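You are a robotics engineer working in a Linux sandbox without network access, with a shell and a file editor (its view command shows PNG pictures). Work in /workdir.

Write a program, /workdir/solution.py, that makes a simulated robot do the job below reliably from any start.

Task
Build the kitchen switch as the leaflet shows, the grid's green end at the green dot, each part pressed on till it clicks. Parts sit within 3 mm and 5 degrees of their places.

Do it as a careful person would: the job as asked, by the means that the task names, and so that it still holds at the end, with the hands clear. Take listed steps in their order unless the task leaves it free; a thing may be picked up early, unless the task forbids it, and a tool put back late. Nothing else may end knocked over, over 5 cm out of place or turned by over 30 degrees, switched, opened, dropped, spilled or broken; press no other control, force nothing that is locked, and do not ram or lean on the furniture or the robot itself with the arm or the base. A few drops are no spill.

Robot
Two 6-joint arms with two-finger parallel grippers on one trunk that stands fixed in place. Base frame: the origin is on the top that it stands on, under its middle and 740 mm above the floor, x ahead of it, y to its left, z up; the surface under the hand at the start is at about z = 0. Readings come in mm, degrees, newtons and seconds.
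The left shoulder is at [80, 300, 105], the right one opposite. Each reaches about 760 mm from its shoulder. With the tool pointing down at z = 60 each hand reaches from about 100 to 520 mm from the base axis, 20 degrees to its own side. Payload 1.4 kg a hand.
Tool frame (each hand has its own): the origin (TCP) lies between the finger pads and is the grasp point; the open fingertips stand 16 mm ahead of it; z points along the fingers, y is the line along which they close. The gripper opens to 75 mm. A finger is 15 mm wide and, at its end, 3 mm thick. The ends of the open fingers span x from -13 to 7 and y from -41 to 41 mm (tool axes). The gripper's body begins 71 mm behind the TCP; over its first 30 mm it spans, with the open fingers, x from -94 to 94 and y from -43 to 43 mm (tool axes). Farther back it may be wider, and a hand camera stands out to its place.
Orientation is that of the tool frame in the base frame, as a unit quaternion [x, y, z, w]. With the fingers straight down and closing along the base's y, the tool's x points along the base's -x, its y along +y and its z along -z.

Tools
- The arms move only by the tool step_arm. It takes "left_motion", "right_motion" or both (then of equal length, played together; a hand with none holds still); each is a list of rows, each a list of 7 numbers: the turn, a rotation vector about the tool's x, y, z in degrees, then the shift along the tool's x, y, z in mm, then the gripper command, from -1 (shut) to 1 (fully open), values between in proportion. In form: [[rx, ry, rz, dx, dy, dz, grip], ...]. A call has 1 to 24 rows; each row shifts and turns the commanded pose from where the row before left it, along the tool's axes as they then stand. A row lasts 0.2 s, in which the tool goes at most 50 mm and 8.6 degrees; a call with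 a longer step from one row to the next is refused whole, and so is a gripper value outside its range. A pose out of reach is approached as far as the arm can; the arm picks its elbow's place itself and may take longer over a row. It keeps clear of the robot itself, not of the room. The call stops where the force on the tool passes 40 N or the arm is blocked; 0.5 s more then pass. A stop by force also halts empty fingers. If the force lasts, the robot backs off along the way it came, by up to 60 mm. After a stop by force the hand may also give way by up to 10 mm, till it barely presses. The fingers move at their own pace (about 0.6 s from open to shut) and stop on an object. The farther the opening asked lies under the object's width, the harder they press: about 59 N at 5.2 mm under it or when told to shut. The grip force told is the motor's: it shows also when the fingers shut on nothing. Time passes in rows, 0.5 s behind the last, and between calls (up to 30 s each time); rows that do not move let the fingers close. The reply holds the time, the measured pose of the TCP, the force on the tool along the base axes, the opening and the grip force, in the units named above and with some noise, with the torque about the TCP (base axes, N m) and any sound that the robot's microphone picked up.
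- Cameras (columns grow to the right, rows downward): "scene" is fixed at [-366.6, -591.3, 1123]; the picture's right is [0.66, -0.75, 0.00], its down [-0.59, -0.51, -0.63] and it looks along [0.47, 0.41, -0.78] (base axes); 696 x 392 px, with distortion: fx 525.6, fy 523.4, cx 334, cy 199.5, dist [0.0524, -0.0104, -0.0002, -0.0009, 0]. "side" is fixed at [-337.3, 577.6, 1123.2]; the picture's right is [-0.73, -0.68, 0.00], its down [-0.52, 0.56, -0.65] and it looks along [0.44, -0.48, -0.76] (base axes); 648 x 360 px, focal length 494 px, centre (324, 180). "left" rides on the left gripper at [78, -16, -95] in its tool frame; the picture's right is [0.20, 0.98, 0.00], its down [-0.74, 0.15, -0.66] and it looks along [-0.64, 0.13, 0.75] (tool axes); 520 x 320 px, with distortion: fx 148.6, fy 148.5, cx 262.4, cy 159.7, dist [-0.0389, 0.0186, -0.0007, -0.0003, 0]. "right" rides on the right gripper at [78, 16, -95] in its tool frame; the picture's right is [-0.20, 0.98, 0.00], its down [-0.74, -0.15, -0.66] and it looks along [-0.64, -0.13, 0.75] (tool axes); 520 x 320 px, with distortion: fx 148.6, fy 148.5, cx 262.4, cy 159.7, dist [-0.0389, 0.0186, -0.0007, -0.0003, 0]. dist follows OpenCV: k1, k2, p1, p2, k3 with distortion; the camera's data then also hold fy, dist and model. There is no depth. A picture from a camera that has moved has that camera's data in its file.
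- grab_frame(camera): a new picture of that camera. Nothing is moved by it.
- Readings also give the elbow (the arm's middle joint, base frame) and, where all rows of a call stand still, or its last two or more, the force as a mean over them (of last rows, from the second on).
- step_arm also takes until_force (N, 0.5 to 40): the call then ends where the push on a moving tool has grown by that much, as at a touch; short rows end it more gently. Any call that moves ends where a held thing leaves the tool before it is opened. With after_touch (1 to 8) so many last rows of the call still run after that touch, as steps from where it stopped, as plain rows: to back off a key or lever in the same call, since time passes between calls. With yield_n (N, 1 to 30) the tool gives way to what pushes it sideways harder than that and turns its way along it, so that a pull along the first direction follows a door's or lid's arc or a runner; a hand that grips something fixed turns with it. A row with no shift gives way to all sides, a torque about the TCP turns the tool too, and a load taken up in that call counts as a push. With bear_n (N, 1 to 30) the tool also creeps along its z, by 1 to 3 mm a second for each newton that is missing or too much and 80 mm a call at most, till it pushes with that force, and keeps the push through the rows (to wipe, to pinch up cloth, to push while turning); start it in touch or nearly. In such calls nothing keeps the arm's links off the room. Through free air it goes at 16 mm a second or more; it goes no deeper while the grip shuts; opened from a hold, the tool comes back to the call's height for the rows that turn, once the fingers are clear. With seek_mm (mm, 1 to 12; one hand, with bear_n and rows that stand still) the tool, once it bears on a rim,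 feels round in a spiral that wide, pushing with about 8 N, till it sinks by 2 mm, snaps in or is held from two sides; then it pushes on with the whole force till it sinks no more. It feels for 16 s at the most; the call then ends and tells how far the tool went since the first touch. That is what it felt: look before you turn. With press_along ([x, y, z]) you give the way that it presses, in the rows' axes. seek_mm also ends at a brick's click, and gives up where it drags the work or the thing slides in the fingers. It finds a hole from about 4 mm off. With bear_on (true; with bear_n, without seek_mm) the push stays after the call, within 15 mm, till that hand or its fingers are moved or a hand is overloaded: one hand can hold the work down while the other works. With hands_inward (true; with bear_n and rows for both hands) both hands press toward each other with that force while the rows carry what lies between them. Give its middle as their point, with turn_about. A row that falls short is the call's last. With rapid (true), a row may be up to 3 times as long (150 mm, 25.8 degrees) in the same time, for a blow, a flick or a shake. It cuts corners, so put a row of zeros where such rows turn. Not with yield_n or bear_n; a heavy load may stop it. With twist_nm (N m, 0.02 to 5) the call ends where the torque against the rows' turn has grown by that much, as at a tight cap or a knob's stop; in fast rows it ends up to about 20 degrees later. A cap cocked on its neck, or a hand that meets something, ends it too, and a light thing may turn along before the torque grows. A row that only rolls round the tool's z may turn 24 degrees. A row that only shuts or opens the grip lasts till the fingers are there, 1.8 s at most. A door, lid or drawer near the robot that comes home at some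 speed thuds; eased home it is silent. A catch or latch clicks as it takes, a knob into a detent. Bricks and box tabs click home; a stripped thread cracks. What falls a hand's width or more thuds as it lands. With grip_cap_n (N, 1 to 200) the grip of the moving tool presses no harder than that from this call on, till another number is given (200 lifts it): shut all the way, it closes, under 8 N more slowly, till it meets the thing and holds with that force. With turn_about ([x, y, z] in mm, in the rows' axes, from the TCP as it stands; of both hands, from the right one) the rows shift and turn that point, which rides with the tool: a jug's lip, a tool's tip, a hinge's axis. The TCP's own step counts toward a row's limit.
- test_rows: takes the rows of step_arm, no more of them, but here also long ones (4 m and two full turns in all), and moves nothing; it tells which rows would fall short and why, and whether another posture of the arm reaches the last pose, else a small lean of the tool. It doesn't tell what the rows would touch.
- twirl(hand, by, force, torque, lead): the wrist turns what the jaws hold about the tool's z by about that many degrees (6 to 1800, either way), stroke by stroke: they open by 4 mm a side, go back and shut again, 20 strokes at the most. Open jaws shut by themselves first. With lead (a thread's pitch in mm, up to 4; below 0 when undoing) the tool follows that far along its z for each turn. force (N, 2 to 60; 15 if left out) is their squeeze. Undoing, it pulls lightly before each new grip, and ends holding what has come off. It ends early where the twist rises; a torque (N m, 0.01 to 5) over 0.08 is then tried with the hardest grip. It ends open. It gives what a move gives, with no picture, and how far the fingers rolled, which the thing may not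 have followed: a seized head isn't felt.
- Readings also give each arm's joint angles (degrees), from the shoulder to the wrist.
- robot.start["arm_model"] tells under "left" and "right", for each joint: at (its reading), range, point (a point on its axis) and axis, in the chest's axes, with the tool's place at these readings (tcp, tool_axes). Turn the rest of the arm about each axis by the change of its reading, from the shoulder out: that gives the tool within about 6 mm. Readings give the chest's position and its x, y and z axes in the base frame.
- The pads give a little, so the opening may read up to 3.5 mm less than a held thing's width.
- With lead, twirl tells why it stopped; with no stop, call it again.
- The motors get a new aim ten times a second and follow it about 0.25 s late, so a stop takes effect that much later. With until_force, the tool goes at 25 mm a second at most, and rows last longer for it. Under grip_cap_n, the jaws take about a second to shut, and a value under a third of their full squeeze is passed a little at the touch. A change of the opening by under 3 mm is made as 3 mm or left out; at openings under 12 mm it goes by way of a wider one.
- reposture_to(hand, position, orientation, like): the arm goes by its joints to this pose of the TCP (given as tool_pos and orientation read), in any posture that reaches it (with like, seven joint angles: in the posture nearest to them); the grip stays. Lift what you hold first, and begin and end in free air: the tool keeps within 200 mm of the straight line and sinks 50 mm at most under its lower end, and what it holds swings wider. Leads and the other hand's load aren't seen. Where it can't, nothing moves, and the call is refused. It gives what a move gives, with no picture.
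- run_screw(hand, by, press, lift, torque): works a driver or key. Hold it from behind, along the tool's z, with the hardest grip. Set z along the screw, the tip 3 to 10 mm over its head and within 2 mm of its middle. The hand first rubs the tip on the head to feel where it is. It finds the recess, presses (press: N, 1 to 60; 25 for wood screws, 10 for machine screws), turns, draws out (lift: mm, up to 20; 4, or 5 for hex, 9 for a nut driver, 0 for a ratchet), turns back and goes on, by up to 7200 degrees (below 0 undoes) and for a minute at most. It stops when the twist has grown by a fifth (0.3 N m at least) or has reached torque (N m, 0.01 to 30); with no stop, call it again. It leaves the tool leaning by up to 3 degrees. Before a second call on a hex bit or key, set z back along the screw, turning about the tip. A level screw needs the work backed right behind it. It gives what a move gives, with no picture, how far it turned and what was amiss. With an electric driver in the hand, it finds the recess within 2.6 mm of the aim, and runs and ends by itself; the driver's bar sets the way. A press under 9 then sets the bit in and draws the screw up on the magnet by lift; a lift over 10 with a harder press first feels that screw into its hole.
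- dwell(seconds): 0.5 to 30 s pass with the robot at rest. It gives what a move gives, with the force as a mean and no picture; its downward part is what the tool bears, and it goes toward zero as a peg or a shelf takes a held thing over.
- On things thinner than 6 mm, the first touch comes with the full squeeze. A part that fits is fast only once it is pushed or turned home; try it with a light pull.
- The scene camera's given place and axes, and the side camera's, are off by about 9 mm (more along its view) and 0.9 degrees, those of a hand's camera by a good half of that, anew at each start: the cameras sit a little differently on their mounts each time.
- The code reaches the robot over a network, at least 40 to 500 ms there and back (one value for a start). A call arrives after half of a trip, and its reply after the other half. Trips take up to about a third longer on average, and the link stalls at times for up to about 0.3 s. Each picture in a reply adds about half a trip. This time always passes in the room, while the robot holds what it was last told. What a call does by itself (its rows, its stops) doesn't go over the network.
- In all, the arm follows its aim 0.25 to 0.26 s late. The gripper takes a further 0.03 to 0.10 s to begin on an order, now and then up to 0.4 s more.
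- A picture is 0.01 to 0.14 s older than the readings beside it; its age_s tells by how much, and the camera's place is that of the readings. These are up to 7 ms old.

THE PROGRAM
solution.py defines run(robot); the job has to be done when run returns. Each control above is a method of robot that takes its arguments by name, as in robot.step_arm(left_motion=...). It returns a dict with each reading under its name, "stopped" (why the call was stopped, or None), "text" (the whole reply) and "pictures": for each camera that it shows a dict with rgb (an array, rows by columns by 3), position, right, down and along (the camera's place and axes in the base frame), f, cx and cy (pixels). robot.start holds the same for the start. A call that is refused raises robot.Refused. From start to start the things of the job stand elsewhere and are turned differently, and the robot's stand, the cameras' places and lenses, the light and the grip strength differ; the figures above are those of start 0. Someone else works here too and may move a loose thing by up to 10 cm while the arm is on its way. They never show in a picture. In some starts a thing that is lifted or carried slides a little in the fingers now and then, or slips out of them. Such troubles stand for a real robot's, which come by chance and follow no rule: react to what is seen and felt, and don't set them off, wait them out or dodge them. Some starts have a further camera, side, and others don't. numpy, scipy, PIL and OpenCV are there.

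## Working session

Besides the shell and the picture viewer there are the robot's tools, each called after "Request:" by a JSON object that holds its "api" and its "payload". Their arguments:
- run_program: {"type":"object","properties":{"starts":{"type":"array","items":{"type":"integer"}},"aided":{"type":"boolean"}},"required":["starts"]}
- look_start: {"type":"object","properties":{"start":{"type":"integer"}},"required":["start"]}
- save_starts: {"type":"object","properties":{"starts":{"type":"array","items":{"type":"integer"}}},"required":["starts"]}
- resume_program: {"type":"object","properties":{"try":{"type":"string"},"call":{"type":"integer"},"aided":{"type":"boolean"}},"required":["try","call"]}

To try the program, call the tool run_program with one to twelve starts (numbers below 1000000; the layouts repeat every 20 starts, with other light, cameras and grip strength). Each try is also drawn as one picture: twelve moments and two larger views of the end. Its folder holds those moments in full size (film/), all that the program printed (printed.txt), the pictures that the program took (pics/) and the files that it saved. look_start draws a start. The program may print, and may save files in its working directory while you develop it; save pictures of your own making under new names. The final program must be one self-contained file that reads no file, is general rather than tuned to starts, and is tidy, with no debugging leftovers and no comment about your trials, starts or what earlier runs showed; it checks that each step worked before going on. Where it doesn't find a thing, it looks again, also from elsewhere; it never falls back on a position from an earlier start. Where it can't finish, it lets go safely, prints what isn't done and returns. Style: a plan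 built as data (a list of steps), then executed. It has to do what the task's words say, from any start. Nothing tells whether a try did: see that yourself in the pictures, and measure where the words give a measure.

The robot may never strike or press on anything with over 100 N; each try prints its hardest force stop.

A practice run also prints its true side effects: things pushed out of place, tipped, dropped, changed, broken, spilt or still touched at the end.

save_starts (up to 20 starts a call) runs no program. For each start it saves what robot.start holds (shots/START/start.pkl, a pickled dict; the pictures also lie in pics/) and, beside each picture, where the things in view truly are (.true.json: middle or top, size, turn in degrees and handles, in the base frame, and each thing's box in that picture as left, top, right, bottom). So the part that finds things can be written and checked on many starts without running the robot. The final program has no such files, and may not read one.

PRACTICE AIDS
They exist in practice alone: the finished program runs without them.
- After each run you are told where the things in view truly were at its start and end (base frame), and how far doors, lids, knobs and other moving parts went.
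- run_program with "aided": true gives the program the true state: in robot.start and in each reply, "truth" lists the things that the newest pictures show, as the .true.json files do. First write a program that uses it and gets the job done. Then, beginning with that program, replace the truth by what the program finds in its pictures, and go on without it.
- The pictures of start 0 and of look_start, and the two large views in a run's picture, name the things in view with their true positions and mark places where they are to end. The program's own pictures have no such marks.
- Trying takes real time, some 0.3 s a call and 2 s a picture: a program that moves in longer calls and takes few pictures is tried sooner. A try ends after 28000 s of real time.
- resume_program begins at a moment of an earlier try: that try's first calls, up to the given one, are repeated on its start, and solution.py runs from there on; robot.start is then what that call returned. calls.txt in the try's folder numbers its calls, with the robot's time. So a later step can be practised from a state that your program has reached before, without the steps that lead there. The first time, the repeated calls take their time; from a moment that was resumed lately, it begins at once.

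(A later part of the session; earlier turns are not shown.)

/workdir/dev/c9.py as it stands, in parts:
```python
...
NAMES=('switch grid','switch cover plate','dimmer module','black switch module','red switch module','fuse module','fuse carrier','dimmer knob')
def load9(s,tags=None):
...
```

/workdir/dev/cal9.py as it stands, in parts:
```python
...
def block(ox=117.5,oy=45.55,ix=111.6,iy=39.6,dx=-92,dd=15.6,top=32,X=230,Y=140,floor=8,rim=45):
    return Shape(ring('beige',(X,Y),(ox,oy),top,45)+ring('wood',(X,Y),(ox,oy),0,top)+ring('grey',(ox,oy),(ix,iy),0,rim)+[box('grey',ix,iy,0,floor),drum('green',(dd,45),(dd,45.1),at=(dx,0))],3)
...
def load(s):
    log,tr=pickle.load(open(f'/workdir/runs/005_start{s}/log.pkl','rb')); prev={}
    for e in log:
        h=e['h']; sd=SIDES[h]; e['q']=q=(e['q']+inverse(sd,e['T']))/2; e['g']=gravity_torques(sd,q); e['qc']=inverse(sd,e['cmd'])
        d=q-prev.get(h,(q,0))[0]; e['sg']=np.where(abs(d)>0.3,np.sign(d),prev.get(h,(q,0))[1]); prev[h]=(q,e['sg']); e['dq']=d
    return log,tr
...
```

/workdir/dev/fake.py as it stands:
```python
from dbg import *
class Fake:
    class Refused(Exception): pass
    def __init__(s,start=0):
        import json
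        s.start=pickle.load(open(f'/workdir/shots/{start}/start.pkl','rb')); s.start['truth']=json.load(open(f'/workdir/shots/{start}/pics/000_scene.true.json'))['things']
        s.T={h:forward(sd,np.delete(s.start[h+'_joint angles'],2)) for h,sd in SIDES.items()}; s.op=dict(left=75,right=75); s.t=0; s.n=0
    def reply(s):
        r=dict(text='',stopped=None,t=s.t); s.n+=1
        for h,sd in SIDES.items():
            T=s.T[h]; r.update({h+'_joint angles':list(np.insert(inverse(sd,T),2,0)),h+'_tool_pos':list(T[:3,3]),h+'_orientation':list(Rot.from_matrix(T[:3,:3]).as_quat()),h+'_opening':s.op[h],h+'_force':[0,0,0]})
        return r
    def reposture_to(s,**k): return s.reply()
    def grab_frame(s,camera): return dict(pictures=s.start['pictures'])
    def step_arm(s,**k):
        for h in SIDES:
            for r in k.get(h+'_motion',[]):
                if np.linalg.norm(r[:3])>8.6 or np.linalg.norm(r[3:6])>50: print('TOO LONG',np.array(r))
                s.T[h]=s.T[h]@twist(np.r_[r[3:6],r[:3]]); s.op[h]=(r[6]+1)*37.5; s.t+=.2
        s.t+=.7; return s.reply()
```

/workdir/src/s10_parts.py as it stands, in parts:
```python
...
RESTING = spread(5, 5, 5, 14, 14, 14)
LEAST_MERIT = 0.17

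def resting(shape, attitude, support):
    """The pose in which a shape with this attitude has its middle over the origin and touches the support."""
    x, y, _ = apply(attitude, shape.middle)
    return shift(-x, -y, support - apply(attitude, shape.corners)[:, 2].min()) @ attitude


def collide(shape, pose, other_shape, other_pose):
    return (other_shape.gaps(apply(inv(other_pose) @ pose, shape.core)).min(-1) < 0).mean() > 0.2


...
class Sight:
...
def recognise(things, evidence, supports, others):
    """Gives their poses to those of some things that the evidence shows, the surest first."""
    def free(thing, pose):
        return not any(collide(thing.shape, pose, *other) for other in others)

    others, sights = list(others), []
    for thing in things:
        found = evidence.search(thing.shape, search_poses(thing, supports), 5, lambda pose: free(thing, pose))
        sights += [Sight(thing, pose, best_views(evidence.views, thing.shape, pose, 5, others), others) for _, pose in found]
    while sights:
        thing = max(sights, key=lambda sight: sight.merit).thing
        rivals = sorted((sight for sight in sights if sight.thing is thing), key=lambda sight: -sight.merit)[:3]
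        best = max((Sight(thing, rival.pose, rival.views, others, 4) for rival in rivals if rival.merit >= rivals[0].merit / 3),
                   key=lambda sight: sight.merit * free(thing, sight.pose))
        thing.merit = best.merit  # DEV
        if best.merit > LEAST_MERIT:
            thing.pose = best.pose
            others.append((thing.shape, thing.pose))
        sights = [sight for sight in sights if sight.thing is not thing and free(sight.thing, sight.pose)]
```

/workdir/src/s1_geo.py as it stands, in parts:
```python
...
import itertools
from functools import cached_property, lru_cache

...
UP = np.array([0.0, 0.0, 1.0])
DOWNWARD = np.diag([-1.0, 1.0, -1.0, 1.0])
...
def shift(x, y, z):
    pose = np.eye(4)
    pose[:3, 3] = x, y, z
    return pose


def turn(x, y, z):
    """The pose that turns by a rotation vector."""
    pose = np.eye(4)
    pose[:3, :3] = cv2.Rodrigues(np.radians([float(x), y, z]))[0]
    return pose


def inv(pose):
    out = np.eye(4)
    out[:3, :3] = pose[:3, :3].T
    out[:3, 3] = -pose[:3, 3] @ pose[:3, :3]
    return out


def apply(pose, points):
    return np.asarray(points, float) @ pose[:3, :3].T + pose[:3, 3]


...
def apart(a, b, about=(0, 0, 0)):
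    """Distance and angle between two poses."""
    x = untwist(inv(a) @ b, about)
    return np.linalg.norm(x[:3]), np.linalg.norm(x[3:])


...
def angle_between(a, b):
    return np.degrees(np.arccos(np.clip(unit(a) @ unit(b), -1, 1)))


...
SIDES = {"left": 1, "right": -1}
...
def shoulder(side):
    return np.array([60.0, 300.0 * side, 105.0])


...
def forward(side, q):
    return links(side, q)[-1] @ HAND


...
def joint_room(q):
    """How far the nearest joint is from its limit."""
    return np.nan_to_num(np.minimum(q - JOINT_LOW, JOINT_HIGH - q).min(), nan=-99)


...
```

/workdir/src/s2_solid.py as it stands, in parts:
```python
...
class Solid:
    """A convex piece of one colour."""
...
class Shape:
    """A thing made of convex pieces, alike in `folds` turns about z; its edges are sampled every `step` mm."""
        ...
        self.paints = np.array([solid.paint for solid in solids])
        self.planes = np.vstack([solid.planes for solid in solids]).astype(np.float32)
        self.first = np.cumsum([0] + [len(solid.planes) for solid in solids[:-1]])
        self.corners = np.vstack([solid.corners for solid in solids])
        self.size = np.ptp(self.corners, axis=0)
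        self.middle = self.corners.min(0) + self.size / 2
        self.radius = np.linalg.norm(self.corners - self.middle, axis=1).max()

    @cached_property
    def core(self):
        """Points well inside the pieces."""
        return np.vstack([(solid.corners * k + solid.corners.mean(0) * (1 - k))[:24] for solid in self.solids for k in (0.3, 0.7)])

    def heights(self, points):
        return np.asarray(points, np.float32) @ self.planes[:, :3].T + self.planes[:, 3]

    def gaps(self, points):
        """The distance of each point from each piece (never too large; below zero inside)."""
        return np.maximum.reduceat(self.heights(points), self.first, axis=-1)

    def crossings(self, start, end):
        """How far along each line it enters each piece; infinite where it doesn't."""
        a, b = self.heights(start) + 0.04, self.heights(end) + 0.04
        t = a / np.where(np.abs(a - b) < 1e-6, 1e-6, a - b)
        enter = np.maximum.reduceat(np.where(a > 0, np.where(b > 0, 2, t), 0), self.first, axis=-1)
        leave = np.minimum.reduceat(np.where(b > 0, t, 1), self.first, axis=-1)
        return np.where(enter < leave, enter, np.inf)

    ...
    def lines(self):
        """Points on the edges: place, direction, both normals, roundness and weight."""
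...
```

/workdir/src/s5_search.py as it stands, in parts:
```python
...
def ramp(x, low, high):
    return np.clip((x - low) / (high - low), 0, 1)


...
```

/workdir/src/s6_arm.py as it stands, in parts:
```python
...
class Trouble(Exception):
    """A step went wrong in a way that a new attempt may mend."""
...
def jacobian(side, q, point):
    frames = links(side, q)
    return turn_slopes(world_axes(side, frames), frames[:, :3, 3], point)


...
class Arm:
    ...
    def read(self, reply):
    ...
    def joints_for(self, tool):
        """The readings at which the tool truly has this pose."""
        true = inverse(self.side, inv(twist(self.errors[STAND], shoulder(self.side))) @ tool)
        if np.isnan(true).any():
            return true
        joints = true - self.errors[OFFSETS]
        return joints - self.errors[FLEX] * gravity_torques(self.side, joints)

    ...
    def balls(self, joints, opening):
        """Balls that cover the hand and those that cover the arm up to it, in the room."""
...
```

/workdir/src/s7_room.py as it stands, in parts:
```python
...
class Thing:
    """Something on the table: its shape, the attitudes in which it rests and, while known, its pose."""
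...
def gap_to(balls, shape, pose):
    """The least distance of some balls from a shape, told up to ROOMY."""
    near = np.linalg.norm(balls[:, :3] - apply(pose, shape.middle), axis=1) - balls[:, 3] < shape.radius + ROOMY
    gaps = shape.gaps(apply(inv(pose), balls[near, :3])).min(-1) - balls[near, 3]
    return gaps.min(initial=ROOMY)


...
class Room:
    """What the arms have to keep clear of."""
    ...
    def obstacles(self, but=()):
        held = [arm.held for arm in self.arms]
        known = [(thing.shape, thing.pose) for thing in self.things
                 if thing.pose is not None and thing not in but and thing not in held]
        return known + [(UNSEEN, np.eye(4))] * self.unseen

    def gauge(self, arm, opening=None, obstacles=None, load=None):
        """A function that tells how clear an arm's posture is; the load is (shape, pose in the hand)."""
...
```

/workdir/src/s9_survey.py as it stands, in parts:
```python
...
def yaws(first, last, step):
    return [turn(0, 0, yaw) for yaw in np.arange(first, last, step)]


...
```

```bash
cd /workdir; python3 - <<'E'
s=open('src/s2_solid.py').read()
a=s.index('    @cached_property\n    def core'); b=s.index('    def heights')
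s=s[:a]+'''    @cached_property
    def hull(self):
        return Shape([Solid("", self.corners)], self.step)

'''+s[b:]
open('src/s2_solid.py','w').write(s)
s=open('src/s10_parts.py').read()
s=s.replace('''    return (other_shape.gaps(apply(inv(other_pose) @ pose, shape.core)).min(-1) < 0).mean() > 0.2
''','''    core = np.vstack([shape.hull.corners * k + shape.middle * (1 - k) for k in (0.3, 0.7)])
    return (other_shape.hull.gaps(apply(inv(other_pose) @ pose, core)) < 0).mean() > 0.2
''')
s=s.replace("        if best.merit > LEAST_MERIT:","        if best.merit > LEAST_MERIT and free(thing, best.pose):")
s=s.replace("LEAST_MERIT = 0.17","LEAST_MERIT = 0.12")
open('src/s10_parts.py','w').write(s)
E
cat > src/s11_plan.py <<'E'
from s10_parts import *  # DEV


# --------------------------------------------------------------------------------- grasps

PAD = np.array([(x, 0, z) for z in np.arange(15.5, -25, -1.5)
                for x in np.arange(FINGER_FRONT, np.interp(-z, -FINGER[:, 0], FINGER[:, 1]), -1.5)])


def side_grasps(face, half_depth, angles, places=(0,)):
    """Tool poses that pinch a part across its y, on a face (half its length, lowest z, highest z).

    An angle leans the hand from above toward the part's x. The fingertips keep clear of
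    what the part stands or lies on.
    """
    half, low, high = face
    spots = np.stack(np.meshgrid(np.arange(-25, 25, 0.5), [0], np.arange(-25, 40, 0.5)), axis=-1).reshape(-1, 1, 3)
    grasps = []
    for angle, roll in itertools.product(angles, (0, 180)):
        tool = turn(0, angle, 0) @ turn(0, 0, roll) @ DOWNWARD
        x, _, z = np.moveaxis(np.float32(spots) + np.float32(apply(tool, PAD)), -1, 0)
        barred = (z < low + 2) & (np.abs(x) < half_depth + 2) if angle <= 90 else z > high - 2
        barred |= (x < 3.5 - half_depth) & (angle > 20)
        touching = (np.abs(x) < half) & (z > low) & (z < high)
        area = touching.sum(1)
        off_centre = np.abs((x * touching).sum(1)) / (area + 1)
        best = spots[np.argmax((area - 4 * off_centre) - 1000 * barred.any(1)), 0]
        grasps += [shift(place, 0, 0) @ shift(*best) @ tool for place in places]
    return grasps


class Part(Thing):
    """A part of the switch, how it may be held and where it belongs on the block.

    `entry` is how far above its seat it meets what takes it, `rests` are the tilts in which
    it may be put down on the way, each with a cost.
    """

    def __init__(self, name, shape, seat, entry, width, opening, grasps, tilts, rests, tips, hand):
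        super().__init__(name, shape, None, tilts)
        self.seat, self.entry, self.width, self.opening, self.grasps = seat, entry, width, opening, grasps
        self.rests, self.tips, self.hand, self.fitted = rests, tips, hand, False


def make_parts():
    heads = side_grasps((HEAD[0] / 2, 2.3, HEAD_TOP), HEAD[0] / 2, (0, 15, 25, 35, 42, 50, 58, 66, 76, 87))
    plate = side_grasps((9, -0.5, 8), 60, (0, 20, -20), (0, -25, 25))
    shell = side_grasps((9, 1, 13.6), 70, (0, 20), (0, -25, 25))
    cap = side_grasps((7.2, -0.5, 8.2), 7.2, (0, 15, 25, 33, 40, 48, 56, 66, 77))
    barrel = side_grasps((3, 0, 15.6), 10.5, range(0, 181, 15))
    modules = [Part(name, shape, shift((slot - 1.5) * PITCH, 0, BLOCK_TOP + 8), 24, HEAD[1], 46, heads,
                    (87, 0), {0: 0.3, 87: 0.2}, (19, HEAD_TOP + rocker), "right")
               for slot, (name, shape, rocker) in enumerate([("dimmer", DIMMER, 0), ("black switch", BLACK_SWITCH, 2.5),
                                                             ("red switch", RED_SWITCH, 2.5), ("fuse module", FUSE_MODULE, 0)])]
    on_head = shift(0, 0, HEAD_TOP)
    return [Part("grid", GRID, shift(0, 0, BLOCK_TOP), 5, 48.1, 66, plate, (0,), {0: 0.2}, (36, 8), "left"), *modules,
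            Part("cover", COVER, shift(0, 0, BLOCK_TOP), 10, 58.4, 75, shell, (0,), {0: 0.2}, (42, 13.6), "left"),
            Part("fuse carrier", CARRIER, modules[3].seat @ on_head, 15, 23.7, 38, cap, (77,), {77: 0.2}, (6, 8.2), "right"),
            Part("knob", KNOB, modules[0].seat @ on_head, 10, 21.1, 36, barrel, (0, 35, 90), {0: 0.2, 90: 1.5}, (6, 15.6), "right")]


# ---------------------------------------------------------------------- planning regrasps

SHOULDER = np.eye(6)[1]
MOST_TILT = 68.0
AMPLE = 6.0


def raised(arm, joints, height):
    """The posture from which the shoulder alone lowers the tool by that height."""
    rate = jacobian(arm.side, joints, forward(arm.side, joints)[:3, 3])[2, 1]
    return joints + SHOULDER * height / min(rate, -1.5)


def support_heights(points, things):
    """The height of what lies under each of some points."""
    above = np.column_stack([points[:, :2], np.full(len(points), 300.0)])
    heights = np.zeros(len(points))
    for shape, pose in things:
        reach = shape.crossings(apply(inv(pose), above), apply(inv(pose), above * (1, 1, 0))).min(1)
        heights = np.maximum(heights, 300 * (1 - reach))
    return heights


class Planner:
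    """Finds the cheapest chain of grasps and rests that takes a part to its seat."""

    def __init__(self, room, block, part, barred=()):
        self.room, self.part, self.barred = room, part, barred
        self.obstacles = room.obstacles(but=[part])
        self.gauges = {arm: room.gauge(arm, part.opening, self.obstacles) for arm in room.arms}
        self.holds = [(arm, grasp) for arm in room.arms for grasp in part.grasps]
        starts = [part.pose @ symmetry for symmetry in part.shape.symmetries]
        seats = [block.pose @ part.seat @ symmetry for symmetry in part.shape.symmetries]
        rests, self.rest_costs = self.rests(block)
        self.poses, self.count = starts + seats + rests, len(starts)
        downward = -np.array([pose[2, :3] for pose in self.poses]) @ np.array([grasp[:3, 2] for _, grasp in self.holds]).T
        tilts = np.degrees(np.arccos(np.clip(downward, -1, 1)))
        self.costs = np.where(tilts < MOST_TILT, 0.5 + 0.3 * (tilts / 45) ** 3, np.inf)
        self.costs[self.count:2 * self.count] += 0.6 * (tilts[self.count:2 * self.count] / 45) ** 2
        self.costs += [0.15 * (arm.name != part.hand) + 0.004 * abs(grasp[0, 3]) * (part.shape.radius > 40) for arm, grasp in self.holds]
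        self.checked, self.standing = np.isinf(self.costs), {}

    def spots(self, block):
        """Level places with room round them, on the block and off it."""
        points = np.stack(np.meshgrid(np.arange(170, 460, 20), np.arange(-500, 501, 20)), axis=-1).reshape(-1, 2)
        circle = [(np.cos(a), np.sin(a)) for a in np.arange(12) * np.pi / 6]
        reach = self.part.shape.radius
        heights = np.array([support_heights(points + offset, self.obstacles)
                            for offset in [(0, 0), *(k * reach * np.array(c) for k in (0.5, 1) for c in circle)]])
        tall = np.array([support_heights(points + (reach + k) * np.array(c), self.obstacles) for k in (15, 40) for c in circle])
        cramp = (tall > heights[0] + 4).mean(0) + np.linalg.norm(points - self.part.middle[:2], axis=1) / 1500
        spots = []
        for i in np.argsort(cramp):
            spot = np.array([*points[i], heights[0, i]])
            if np.ptp(heights[:, i]) < 0.5 and spot[2] < 12 and all(np.linalg.norm(spot - other) > 70 for other in spots):
                spots.append(spot)
        on_block = [(x, y, BLOCK_TOP) for x, y in [(94, 0), (94, 44), (88, 46), (45, 50), (0, 50)]] if reach < 40 else []
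        mirrored = {(a * x, b * y, z) for x, y, z in on_block for a in (-1, 1) for b in (-1, 1)}
        return spots[:12] + [apply(block.pose, spot) for spot in sorted(mirrored)]

    def rests(self, block):
        poses, costs = [], []
        for spot, (tilt, cost) in itertools.product(self.spots(block), self.part.rests.items()):
            pose = resting(self.part.shape, turn(0, -tilt, 0), 0)
            poses += [shift(*spot) @ yaw @ pose for yaw in yaws(0, 360, 30)]
            costs += [cost + np.linalg.norm(spot[:2] - self.part.middle[:2]) / 3000] * 12
        return poses, np.array(costs)

    def stands(self, row):
        """Whether the part would have level ground under it and room round it at a rest."""
        if row not in self.standing:
            shape, pose = self.part.shape, self.poses[row]
            corners, middle = apply(pose, shape.corners), apply(pose, shape.middle)
            ground = corners[:, 2].min()
            feet = corners[corners[:, 2] < ground + 1.5]
            feet = feet + 4 * (feet - middle) / np.linalg.norm((feet - middle)[:, :2], axis=1, keepdims=True)
            body = np.column_stack([apply(pose, shape.lines[0][::4]) + 7 * UP, np.zeros(len(shape.lines[0][::4]))])
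            self.standing[row] = (np.abs(support_heights(feet, self.obstacles) - ground).max() < 0.6
                                  and all(gap_to(body, *thing) > 6 for thing in self.obstacles))
        return self.standing[row]

    def extra_cost(self, row, column):
        """What a grasp costs at a pose for being cramped, or for being hard to watch."""
        arm, grasp = self.holds[column]
        at_seat = self.count <= row < 2 * self.count
        if row >= 2 * self.count and not self.stands(row):
            self.costs[row] = np.inf
            return np.inf
        tool = shift(0, 0, at_seat * 0.3 * self.part.entry) @ self.poses[row] @ grasp
        joints = arm.joints_for(tool)
        if joint_room(joints) < 5:
            return np.inf
        gap = np.inf
        for height in (0, 12, 30, 55):
            gap = min(gap, self.gauges[arm](raised(arm, joints, height)) + 0.5 * (height > 0))
            if gap < 0.7:
                return np.inf
        gap = min(gap + 4, *(self.gauges[arm](joints + way * np.eye(6)[j] * 0.8) + 2.5 for j in (0, 3) for way in (-1, 1)))
        sight = angle_between((tool @ MOUNTS[arm.side])[:3, 2], -UP)
        tried = sum(other is arm and max(apart(tool, pose)) < 9 for other, pose in self.barred)
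        reach = np.linalg.norm((tool[:3, 3] - shoulder(arm.side))[:2])
        return (0.6 * ramp(gap, 5, 0) + 0.3 * ramp(joint_room(joints), 10, 5) + (0.1 + 0.6 * at_seat) * ramp(sight, 50, 90)
                + 0.4 * ramp(reach, 450, 550) + 0.3 * ramp(reach, 170, 110) + 0.5 * tried)

    def cheapest(self, costs):
        """The cost and the (row, column) pairs of the best chain of up to four grasps."""
        starts, seats, rests = np.split(costs, [self.count, 2 * self.count])
        holding, trail, best = starts.min(0), [], (np.inf, [])
        for _ in range(4):
            column = np.argmin(holding + seats.min(0))
            if holding[column] + seats[:, column].min() < best[0]:
                total, chain = holding[column] + seats[:, column].min(), [(self.count + seats[:, column].argmin(), column)]
                for lying, before in trail[::-1]:
                    row = np.argmin(lying + rests[:, column])
                    chain += [(2 * self.count + row, column), (2 * self.count + row, np.argmin(before + rests[row]))]
                    column = chain[-1][1]
                best = total, [(starts[:, column].argmin(), column)] + chain[::-1]
            if not len(rests) or best[0] < holding.min() + 1.5:
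                break
            trail.append(((holding + rests).min(1) + self.rest_costs, holding))
            holding = (trail[-1][0][:, None] + rests).min(0)
        return best

    def first_leg(self):
        """The arm, the part's pose, the grasp, and the rest to go to (None for its seat)."""
        best = (np.inf, [])
        for turn_count in itertools.count():
            bound, chain = self.cheapest(self.costs)
            if best[0] <= bound + turn_count / 1500:
                break
            for row, column in sorted(chain):
                if not self.checked[row, column]:
                    extra = self.extra_cost(row, column)
                    self.costs[row, column] += extra
                    self.checked[row, column] = True
                    bound += extra
                    if extra > 0.1:
                        break
            else:
                best = min(best, (bound, chain))
        if not best[1]:
            raise Trouble(f"there is no way to take the {self.part.name}")
        (start, column), (stop, _) = best[1][:2]
        self.best, self.turns = best, turn_count  # DEV
        arm, grasp = self.holds[column]
        return Leg(arm, self.poses[start], grasp, self.poses[stop], stop < 2 * self.count)


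Leg = namedtuple("Leg", "arm start grasp stop final")
E
sed -i 's/^from functools import/from collections import namedtuple\nfrom functools import/' src/s1_geo.py
cat > dev/r1.py <<'E'
from c9 import *
from s11_plan import *
from fake import Fake
t0=time.process_time(); PARTS=make_parts(); print('parts t',time.process_time()-t0)
TN=dict(zip([p.name for p in PARTS],[NAMES[i] for i in(0,2,3,4,5,1,6,7)]))
for s in map(int,sys.argv[1:]):
    _,V,tr,P=load9(s,['x']); X=pickle.load(open(f'dev/p1_{s}.pkl','rb'))
    arms=[Arm(Fake(),h) for h in SIDES]; room=Room(arms); room.unseen=False
    for A in arms: A.joints=PARKED
    room.things=[Thing('',sh,p) for sh,p in zip((BLOCK,FRAME_BOARD,MODULE_BOARD,LEAFLET),P)]+PARTS
    for p in PARTS: p.pose=X[TN[p.name]]
    print('start',s)
    for p in PARTS:
        t0=time.process_time(); pl=Planner(room,room.things[0],p); t1=time.process_time()
        try: pl.first_leg()
        except Trouble as e: print('  ',e,time.process_time()-t0); p.pose=P[0]@p.seat; continue
        d=[]
        for r,c in pl.best[1]:
            A,g=pl.holds[c]; T=pl.poses[r]@g; d.append('%s%+d(z%d %.1f)'%(A.name[0],angle_between(T[:3,2],-UP)*(1 if T[2,0]>=0 else -1),apply(pl.poses[r],p.shape.corners)[:,2].min()+.5,pl.costs[r,c]))
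        print('   %-12s %.2f n%d t%.1f+%.1f'%(p.name,pl.best[0],pl.turns,t1-t0,time.process_time()-t1),*d); p.pose=P[0]@p.seat
E
dev/par dev/r1.py 1 3 4 13
```

```text
parts t 9.531494099
start 1
   grid         1.41 n21 t0.3+0.2 l+0(z10 0.6) l+0(z40 0.8)
   dimmer       3.40 n488 t0.3+1.1 r-1(z10 0.5) r+0(z0 0.5) r-45(z0 0.9) r+42(z29 1.3)
   black switch 2.65 n17 t0.3+0.0 r-38(z8 1.0) r+49(z29 1.7)
   red switch   3.35 n627 t0.3+2.2 r-29(z8 0.8) r+57(z45 1.1) r+0(z45 0.5) r+0(z29 0.5)
   fuse module  3.31 n494 t0.3+1.2 r-26(z8 0.9) r+57(z9 1.1) r+0(z9 0.5) r+0(z29 0.5)
   cover        1.16 n5 t0.3+0.1 l-1(z9 0.6) l+0(z45 0.6)
   fuse carrier 3.01 n105 t0.3+0.4 r+2(z10 0.5) r+0(z9 0.5) r-44(z9 0.9) r+32(z52 0.9)
   knob         1.21 n97 t0.3+0.9 r+1(z9 0.7) r+0(z66 0.5)
start 3
   grid         1.41 n24 t0.3+0.3 l-2(z10 0.6) l+0(z40 0.8)
   there is no way to take the dimmer 0.32740582299999943
   there is no way to take the black switch 0.3199066160000008
   there is no way to take the red switch 0.343051538000001
   fuse module  3.27 n39 t0.3+0.2 r-37(z9 1.0) r+49(z9 0.9) r+0(z9 0.5) r+0(z29 0.5)
   cover        1.10 n4 t0.3+0.1 l+1(z8 0.6) l+0(z45 0.5)
   fuse carrier 3.68 n1268 t0.3+2.0 r+13(z10 0.5) r+10(z45 0.7) r-62(z45 1.6) r+14(z52 0.6)
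   knob         1.19 n107 t0.3+1.0 r-1(z9 0.7) r+0(z66 0.5)
parts t 9.481067184
start 4
   grid         1.21 n9 t0.2+0.2 l+7(z1 0.5) l+0(z40 0.7)
   dimmer       3.30 n101 t0.3+0.9 r+28(z8 0.8) r-57(z9 1.2) r+0(z9 0.5) r+0(z29 0.5)
   there is no way to take the black switch 0.342375607000001
   there is no way to take the red switch 0.34597134800000084
   fuse module  2.30 n12 t0.3+0.1 r-44(z10 0.9) r+41(z29 1.4)
   cover        1.00 n1 t0.3+0.0 l+0(z10 0.5) l+0(z45 0.5)
   fuse carrier 1.87 n9 t0.3+0.1 r-42(z9 0.8) r+32(z52 1.0)
   there is no way to take the knob 0.6665409419999992
start 13
   grid         1.19 n7 t0.3+0.2 l+0(z14 0.5) l+0(z40 0.7)
   dimmer       3.34 n56 t0.3+0.3 r-38(z9 0.9) r+50(z9 0.9) r-14(z9 0.5) r-14(z29 0.7)
   black switch 3.71 n1182 t0.3+2.5 l-22(z9 0.7) l+65(z45 1.6) r+0(z45 0.5) r+0(z29 0.5)
   red switch   3.24 n111 t0.3+1.6 r+35(z6 0.9) r-50(z9 1.0) r+0(z9 0.5) r+0(z29 0.5)
   fuse module  4.18 n918 t0.3+1.5 r-19(z0 0.8) r+0(z9 0.5) r+45(z9 0.8) r-42(z29 1.8)
   cover        1.23 n17 t0.3+0.1 l-1(z8 0.7) l+0(z45 0.5)
   fuse carrier 3.52 n1125 t0.3+2.4 r-2(z9 0.5) r+0(z45 0.5) l-52(z45 1.3) l+25(z51 1.0)
   there is no way to take the knob 0.6424353650000008
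```

```bash
cd /workdir; python3 - <<'E'
s=open('src/s11_plan.py').read()
s=s.replace("np.meshgrid(np.arange(-25, 25, 0.5), [0], np.arange(-25, 40, 0.5))","np.meshgrid(np.arange(-8, 22.0), [0], np.arange(-14, 30, 0.5))")
open('src/s11_plan.py','w').write(s)
E
cat > dev/r2.py <<'E'
exec(open('dev/r1.py').read().split('for s in map')[0])
for p in (PARTS[1],PARTS[6],PARTS[7]): print(p.name,' '.join('%d:(%.0f,%.0f)'%(angle_between(g[:3,2],-UP)*(1 if g[1,1]>0 else -1),*apply(g,(2,0,15.5))[::2]) for g in p.grasps))
for s,nm in ((3,'dimmer'),(4,'black switch'),(4,'red switch'),(4,'knob'),(13,'knob')):
    _,V,tr,P=load9(s,['x']); X=pickle.load(open(f'dev/p1_{s}.pkl','rb'))
    arms=[Arm(Fake(),h) for h in SIDES]; room=Room(arms); room.unseen=False
    for A in arms: A.joints=PARKED
    room.things=[Thing(n,sh,p) for n,sh,p in zip(('block','fb','mb','leaf'),(BLOCK,FRAME_BOARD,MODULE_BOARD,LEAFLET),P)]+PARTS
    for p in PARTS: p.pose=X[TN[p.name]]
    for p in PARTS:
        if p.name==nm: break
        p.pose=P[0]@p.seat
    pl=Planner(room,room.things[0],p); print(s,nm)
    for r in ([0,1,2,3] if pl.count==2 else [0]):
        o=[]
        for c,(A,g) in enumerate(pl.holds):
          for rr in ([r] if pl.count==2 else range(24)):
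            if A.name=='left' or np.isinf(pl.costs[rr,c]) or pl.costs[rr,c]>(1 if pl.count==2 else .51): continue
            T=shift(0,0,(rr>=pl.count)*.3*p.entry)@pl.poses[rr]@g; q=A.joints_for(T); tl='%+d'%(angle_between(T[:3,2],-UP)*(1 if T[2,0]>=0 else -1))
            if joint_room(q)<5: o.append(tl+'J%d'%(1+np.argmin(np.minimum(q-JOINT_LOW,JOINT_HIGH-q)))); continue
            b=np.vstack(A.balls(q,p.opening)[:2]); G=[(gap_to(b,t.shape,t.pose),t.name) for t in room.things if t is not p]+[((b[:,2]-b[:,3]).min(),'table'),(pl.gauges[A](q)+.01,'own')]
            o.append(tl+'%s%.0f'%min(G)[::-1])
        print('  ',r,*o[:14])
E
python3 dev/r2.py
```

```text
parts t 1.6733202570000003
dimmer 0:(-2,4) 0:(2,4) 14:(-5,5) -14:(-0,6) 25:(-4,5) -25:(15,7) 34:(-5,6) -34:(5,7) 42:(-5,7) -42:(-2,7) 50:(-5,9) -50:(-5,8) 57:(-5,11) -57:(-6,8) 65:(-6,15) -65:(-6,8) 76:(-6,18) -76:(-7,8) 87:(-4,30) -87:(-7,8)
fuse carrier 0:(-1,2) 0:(1,2) 14:(-3,3) -14:(-1,3) 25:(1,3) -25:(-8,-21) 32:(-0,3) -32:(11,0) 39:(-0,3) -39:(5,10) 48:(-1,5) -48:(-1,5) 56:(-1,6) -56:(-2,5) 65:(-2,8) -65:(-2,5) 77:(-3,16) -77:(-3,6)
knob 0:(0,2) 0:(0,2) 14:(-3,3) -14:(-2,3) 29:(-3,4) -29:(11,3) 45:(-3,5) -45:(-4,5) 59:(-4,9) -59:(-2,6) 75:(-4,14) -75:(-4,6) 90:(-6,22) -90:(-6,6) 105:(-4,9) -105:(-15,5) 119:(-2,10) -119:(-4,-8) 135:(-4,10) -135:(-3,11) 150:(11,0) -150:(-3,12) 165:(3,25) -165:(-2,13) 180:(21,35) -180:(-0,12)
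3 dimmer
   0
   1 -50mb-9 +50J6 -43mb-3 +43J6 -35mb-3 +35J6 -27mb-3 +27J6 -19mb-2 +19J6 -10mb-3 +10J6 +3mb-2 -3J6
   2 +0J6 +0grid11 +14J6 -14grid10 +25grid10 -25grid11
   3 +0grid11 +0J6 +14J4 -14J6 +25J4 -25J6
4 black switch
   0
   1 -47J1 +47J1 -39J4 +39J1 -31J6 +31J1 -23J6 +23J4 -13J6 +13J4 -2J6 +2leaf-6
   2 +0dimmer7 +0J6 +14dimmer7 -14J6 +24J4 -24J6
   3 +0J6 +0dimmer7 +14dimmer7 -14dimmer7 +24own-1 -24own4
4 red switch
   0
   1 -51table-3 +51table-20 -44table-0 +44J6 -36table-1 +36J6 -27table-1 +27J6 -18table-0 +18J6
   2 +0black switch7 +0J6 +14J4 -14J6 +24J4 -24J6
   3 +0J6 +0black switch7 +14black switch7 -14black switch7 +24black switch7 -24black switch7
4 knob
   0 +0mb-0 +0mb-0 +0mb-0 +0mb-0 +0J6 +0J6 +0J6 +0J6 +0J6 +0J6 +0J6 +0J6 +0mb-0 +0mb-0
13 knob
   0 -8mb-4 -6mb-4 +8table-1 +6J6
```

```bash
cd /workdir; ls -la src dev; wc -l src/*.py
```

```text
dev:
total 138936
drwxr-xr-x 3 agent agent     4096 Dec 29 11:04 .
drwxr-xr-x 9 agent agent     4096 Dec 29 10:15 ..
drwxr-xr-x 2 agent agent     4096 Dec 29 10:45 __pycache__
-rw-r--r-- 1 agent agent     3768 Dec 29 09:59 base.py
-rw-r--r-- 1 agent agent    27999 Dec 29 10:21 brd.pkl
-rw-r--r-- 1 agent agent     2743 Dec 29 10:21 brd.py
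-rw-r--r-- 1 agent agent     2046 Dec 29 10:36 c1.py
-rw-r--r-- 1 agent agent    31323 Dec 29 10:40 c1_0.pkl
-rw-r--r-- 1 agent agent    27725 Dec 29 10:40 c1_1.pkl
-rw-r--r-- 1 agent agent    32865 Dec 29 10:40 c1_11.pkl
-rw-r--r-- 1 agent agent    33382 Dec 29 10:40 c1_14.pkl
-rw-r--r-- 1 agent agent    28236 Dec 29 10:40 c1_16.pkl
-rw-r--r-- 1 agent agent    31323 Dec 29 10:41 c1_19.pkl
-rw-r--r-- 1 agent agent    33376 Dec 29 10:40 c1_2.pkl
-rw-r--r-- 1 agent agent    31840 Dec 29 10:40 c1_3.pkl
-rw-r--r-- 1 agent agent    31840 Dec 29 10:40 c1_4.pkl
-rw-r--r-- 1 agent agent    31323 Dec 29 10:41 c1_5.pkl
-rw-r--r-- 1 agent agent    31794 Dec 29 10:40 c1_6.pkl
-rw-r--r-- 1 agent agent    32865 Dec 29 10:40 c1_9.pkl
-rw-r--r-- 1 agent agent      927 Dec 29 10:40 c2.py
-rw-r--r-- 1 agent agent      737 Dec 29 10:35 c3.py
-rw-r--r-- 1 agent agent      398 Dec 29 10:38 c4.py
-rw-r--r-- 1 agent agent      793 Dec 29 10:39 c5.py
-rw-r--r-- 1 agent agent     1346 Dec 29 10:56 c9.py
-rw-r--r-- 1 agent agent  7154533 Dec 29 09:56 cal1.pkl
-rw-r--r-- 1 agent agent     1363 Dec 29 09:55 cal1.py
-rw-r--r-- 1 agent agent     9893 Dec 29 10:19 cal10.pkl
-rw-r--r-- 1 agent agent     1716 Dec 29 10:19 cal10.py
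-rw-r--r-- 1 agent agent     1422 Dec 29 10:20 cal11.py
-rw-r--r-- 1 agent agent  6492734 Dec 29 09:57 cal2.pkl
-rw-r--r-- 1 agent agent     1347 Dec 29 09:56 cal2.py
-rw-r--r-- 1 agent agent     2036 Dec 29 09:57 cal3.py
-rw-r--r-- 1 agent agent     1098 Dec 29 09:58 cal4.py
-rw-r--r-- 1 agent agent     1512 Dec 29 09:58 cal5.py
-rw-r--r-- 1 agent agent    33432 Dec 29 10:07 cal6.pkl
-rw-r--r-- 1 agent agent     3001 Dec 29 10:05 cal6.py
-rw-r--r-- 1 agent agent     1260 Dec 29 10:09 cal7.py
-rw-r--r-- 1 agent agent      559 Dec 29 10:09 cal8.py
-rw-r--r-- 1 agent agent    82310 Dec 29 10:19 cal9.pkl
-rw-r--r-- 1 agent agent     3118 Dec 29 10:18 cal9.py
-rw-r--r-- 1 agent agent     2676 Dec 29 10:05 collect1.py
-rw-r--r-- 1 agent agent     1385 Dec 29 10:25 collect2.py
-rw-r--r-- 1 agent agent     2640 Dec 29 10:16 dbg.py
-rw-r--r-- 1 agent agent     1723 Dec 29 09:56 dims.py
-rw-r--r-- 1 agent agent     1197 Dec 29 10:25 fake.py
-rw-r--r-- 1 agent agent     1400 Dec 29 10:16 fing.py
-rw-r--r-- 1 agent agent     2002 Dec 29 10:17 fing2.pkl
-rw-r--r-- 1 agent agent     2187 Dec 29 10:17 fing2.py
-rw-r--r-- 1 agent agent 31950695 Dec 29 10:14 fmed.pkl
-rw-r--r-- 1 agent agent 95863385 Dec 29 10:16 fobs.pkl
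-rw-r--r-- 1 agent agent      805 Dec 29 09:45 kin0.py
-rw-r--r-- 1 agent agent      955 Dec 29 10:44 l1.py
-rw-r--r-- 1 agent agent      601 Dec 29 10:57 off.py
-rw-r--r-- 1 agent agent     2454 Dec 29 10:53 p1.py
-rw-r--r-- 1 agent agent     1538 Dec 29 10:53 p1_1.pkl
-rw-r--r-- 1 agent agent     1538 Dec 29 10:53 p1_10.pkl
-rw-r--r-- 1 agent agent     1538 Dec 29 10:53 p1_13.pkl
-rw-r--r-- 1 agent agent     1538 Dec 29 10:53 p1_3.pkl
-rw-r--r-- 1 agent agent     1538 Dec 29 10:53 p1_4.pkl
-rw-r--r-- 1 agent agent     1538 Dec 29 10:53 p1_7.pkl
-rw-r--r-- 1 agent agent     1538 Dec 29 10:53 p1_8.pkl
-rw-r--r-- 1 agent agent      765 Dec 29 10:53 p2.py
-rw-r--r-- 1 agent agent      766 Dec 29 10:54 p3.py
-rw-r--r-- 1 agent agent     1136 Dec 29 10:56 p4.py
-rwxr-xr-x 1 agent agent      334 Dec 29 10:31 par
-rw-r--r-- 1 agent agent     1150 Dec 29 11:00 q1.py
-rw-r--r-- 1 agent agent     1064 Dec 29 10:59 q2.py
-rw-r--r-- 1 agent agent     1204 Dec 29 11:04 r1.py
-rw-r--r-- 1 agent agent     1602 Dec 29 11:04 r2.py
-rw-r--r-- 1 agent agent      925 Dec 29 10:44 shim.py
-rw-r--r-- 1 agent agent      746 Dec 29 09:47 t1.py
-rw-r--r-- 1 agent agent      382 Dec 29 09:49 t2.py
-rw-r--r-- 1 agent agent      414 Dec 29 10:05 t3.py
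-rw-r--r-- 1 agent agent      582 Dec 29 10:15 t4.py
-rw-r--r-- 1 agent agent      777 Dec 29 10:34 v1.py
-rw-r--r-- 1 agent agent     7360 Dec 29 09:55 vis.py

src:
total 104
drwxr-xr-x 3 agent agent  4096 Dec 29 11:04 .
drwxr-xr-x 9 agent agent  4096 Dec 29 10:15 ..
drwxr-xr-x 2 agent agent  4096 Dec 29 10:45 __pycache__
-rw-r--r-- 1 agent agent  3328 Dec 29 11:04 s10_parts.py
-rw-r--r-- 1 agent agent 11757 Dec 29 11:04 s11_plan.py
-rw-r--r-- 1 agent agent  5194 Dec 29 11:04 s1_geo.py
-rw-r--r-- 1 agent agent  6379 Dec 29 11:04 s2_solid.py
-rw-r--r-- 1 agent agent  4527 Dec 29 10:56 s3_models.py
-rw-r--r-- 1 agent agent  7433 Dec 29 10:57 s4_view.py
-rw-r--r-- 1 agent agent  6412 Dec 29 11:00 s5_search.py
-rw-r--r-- 1 agent agent  9601 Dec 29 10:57 s6_arm.py
-rw-r--r-- 1 agent agent  7034 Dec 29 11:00 s7_room.py
-rw-r--r-- 1 agent agent  6672 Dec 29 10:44 s8_calib.py
-rw-r--r-- 1 agent agent  5610 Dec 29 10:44 s9_survey.py
   66 src/s10_parts.py
  210 src/s11_plan.py
  155 src/s1_geo.py
  129 src/s2_solid.py
   79 src/s3_models.py
  135 src/s4_view.py
  121 src/s5_search.py
  206 src/s6_arm.py
  147 src/s7_room.py
  128 src/s8_calib.py
  113 src/s9_survey.py
 1489 total
```

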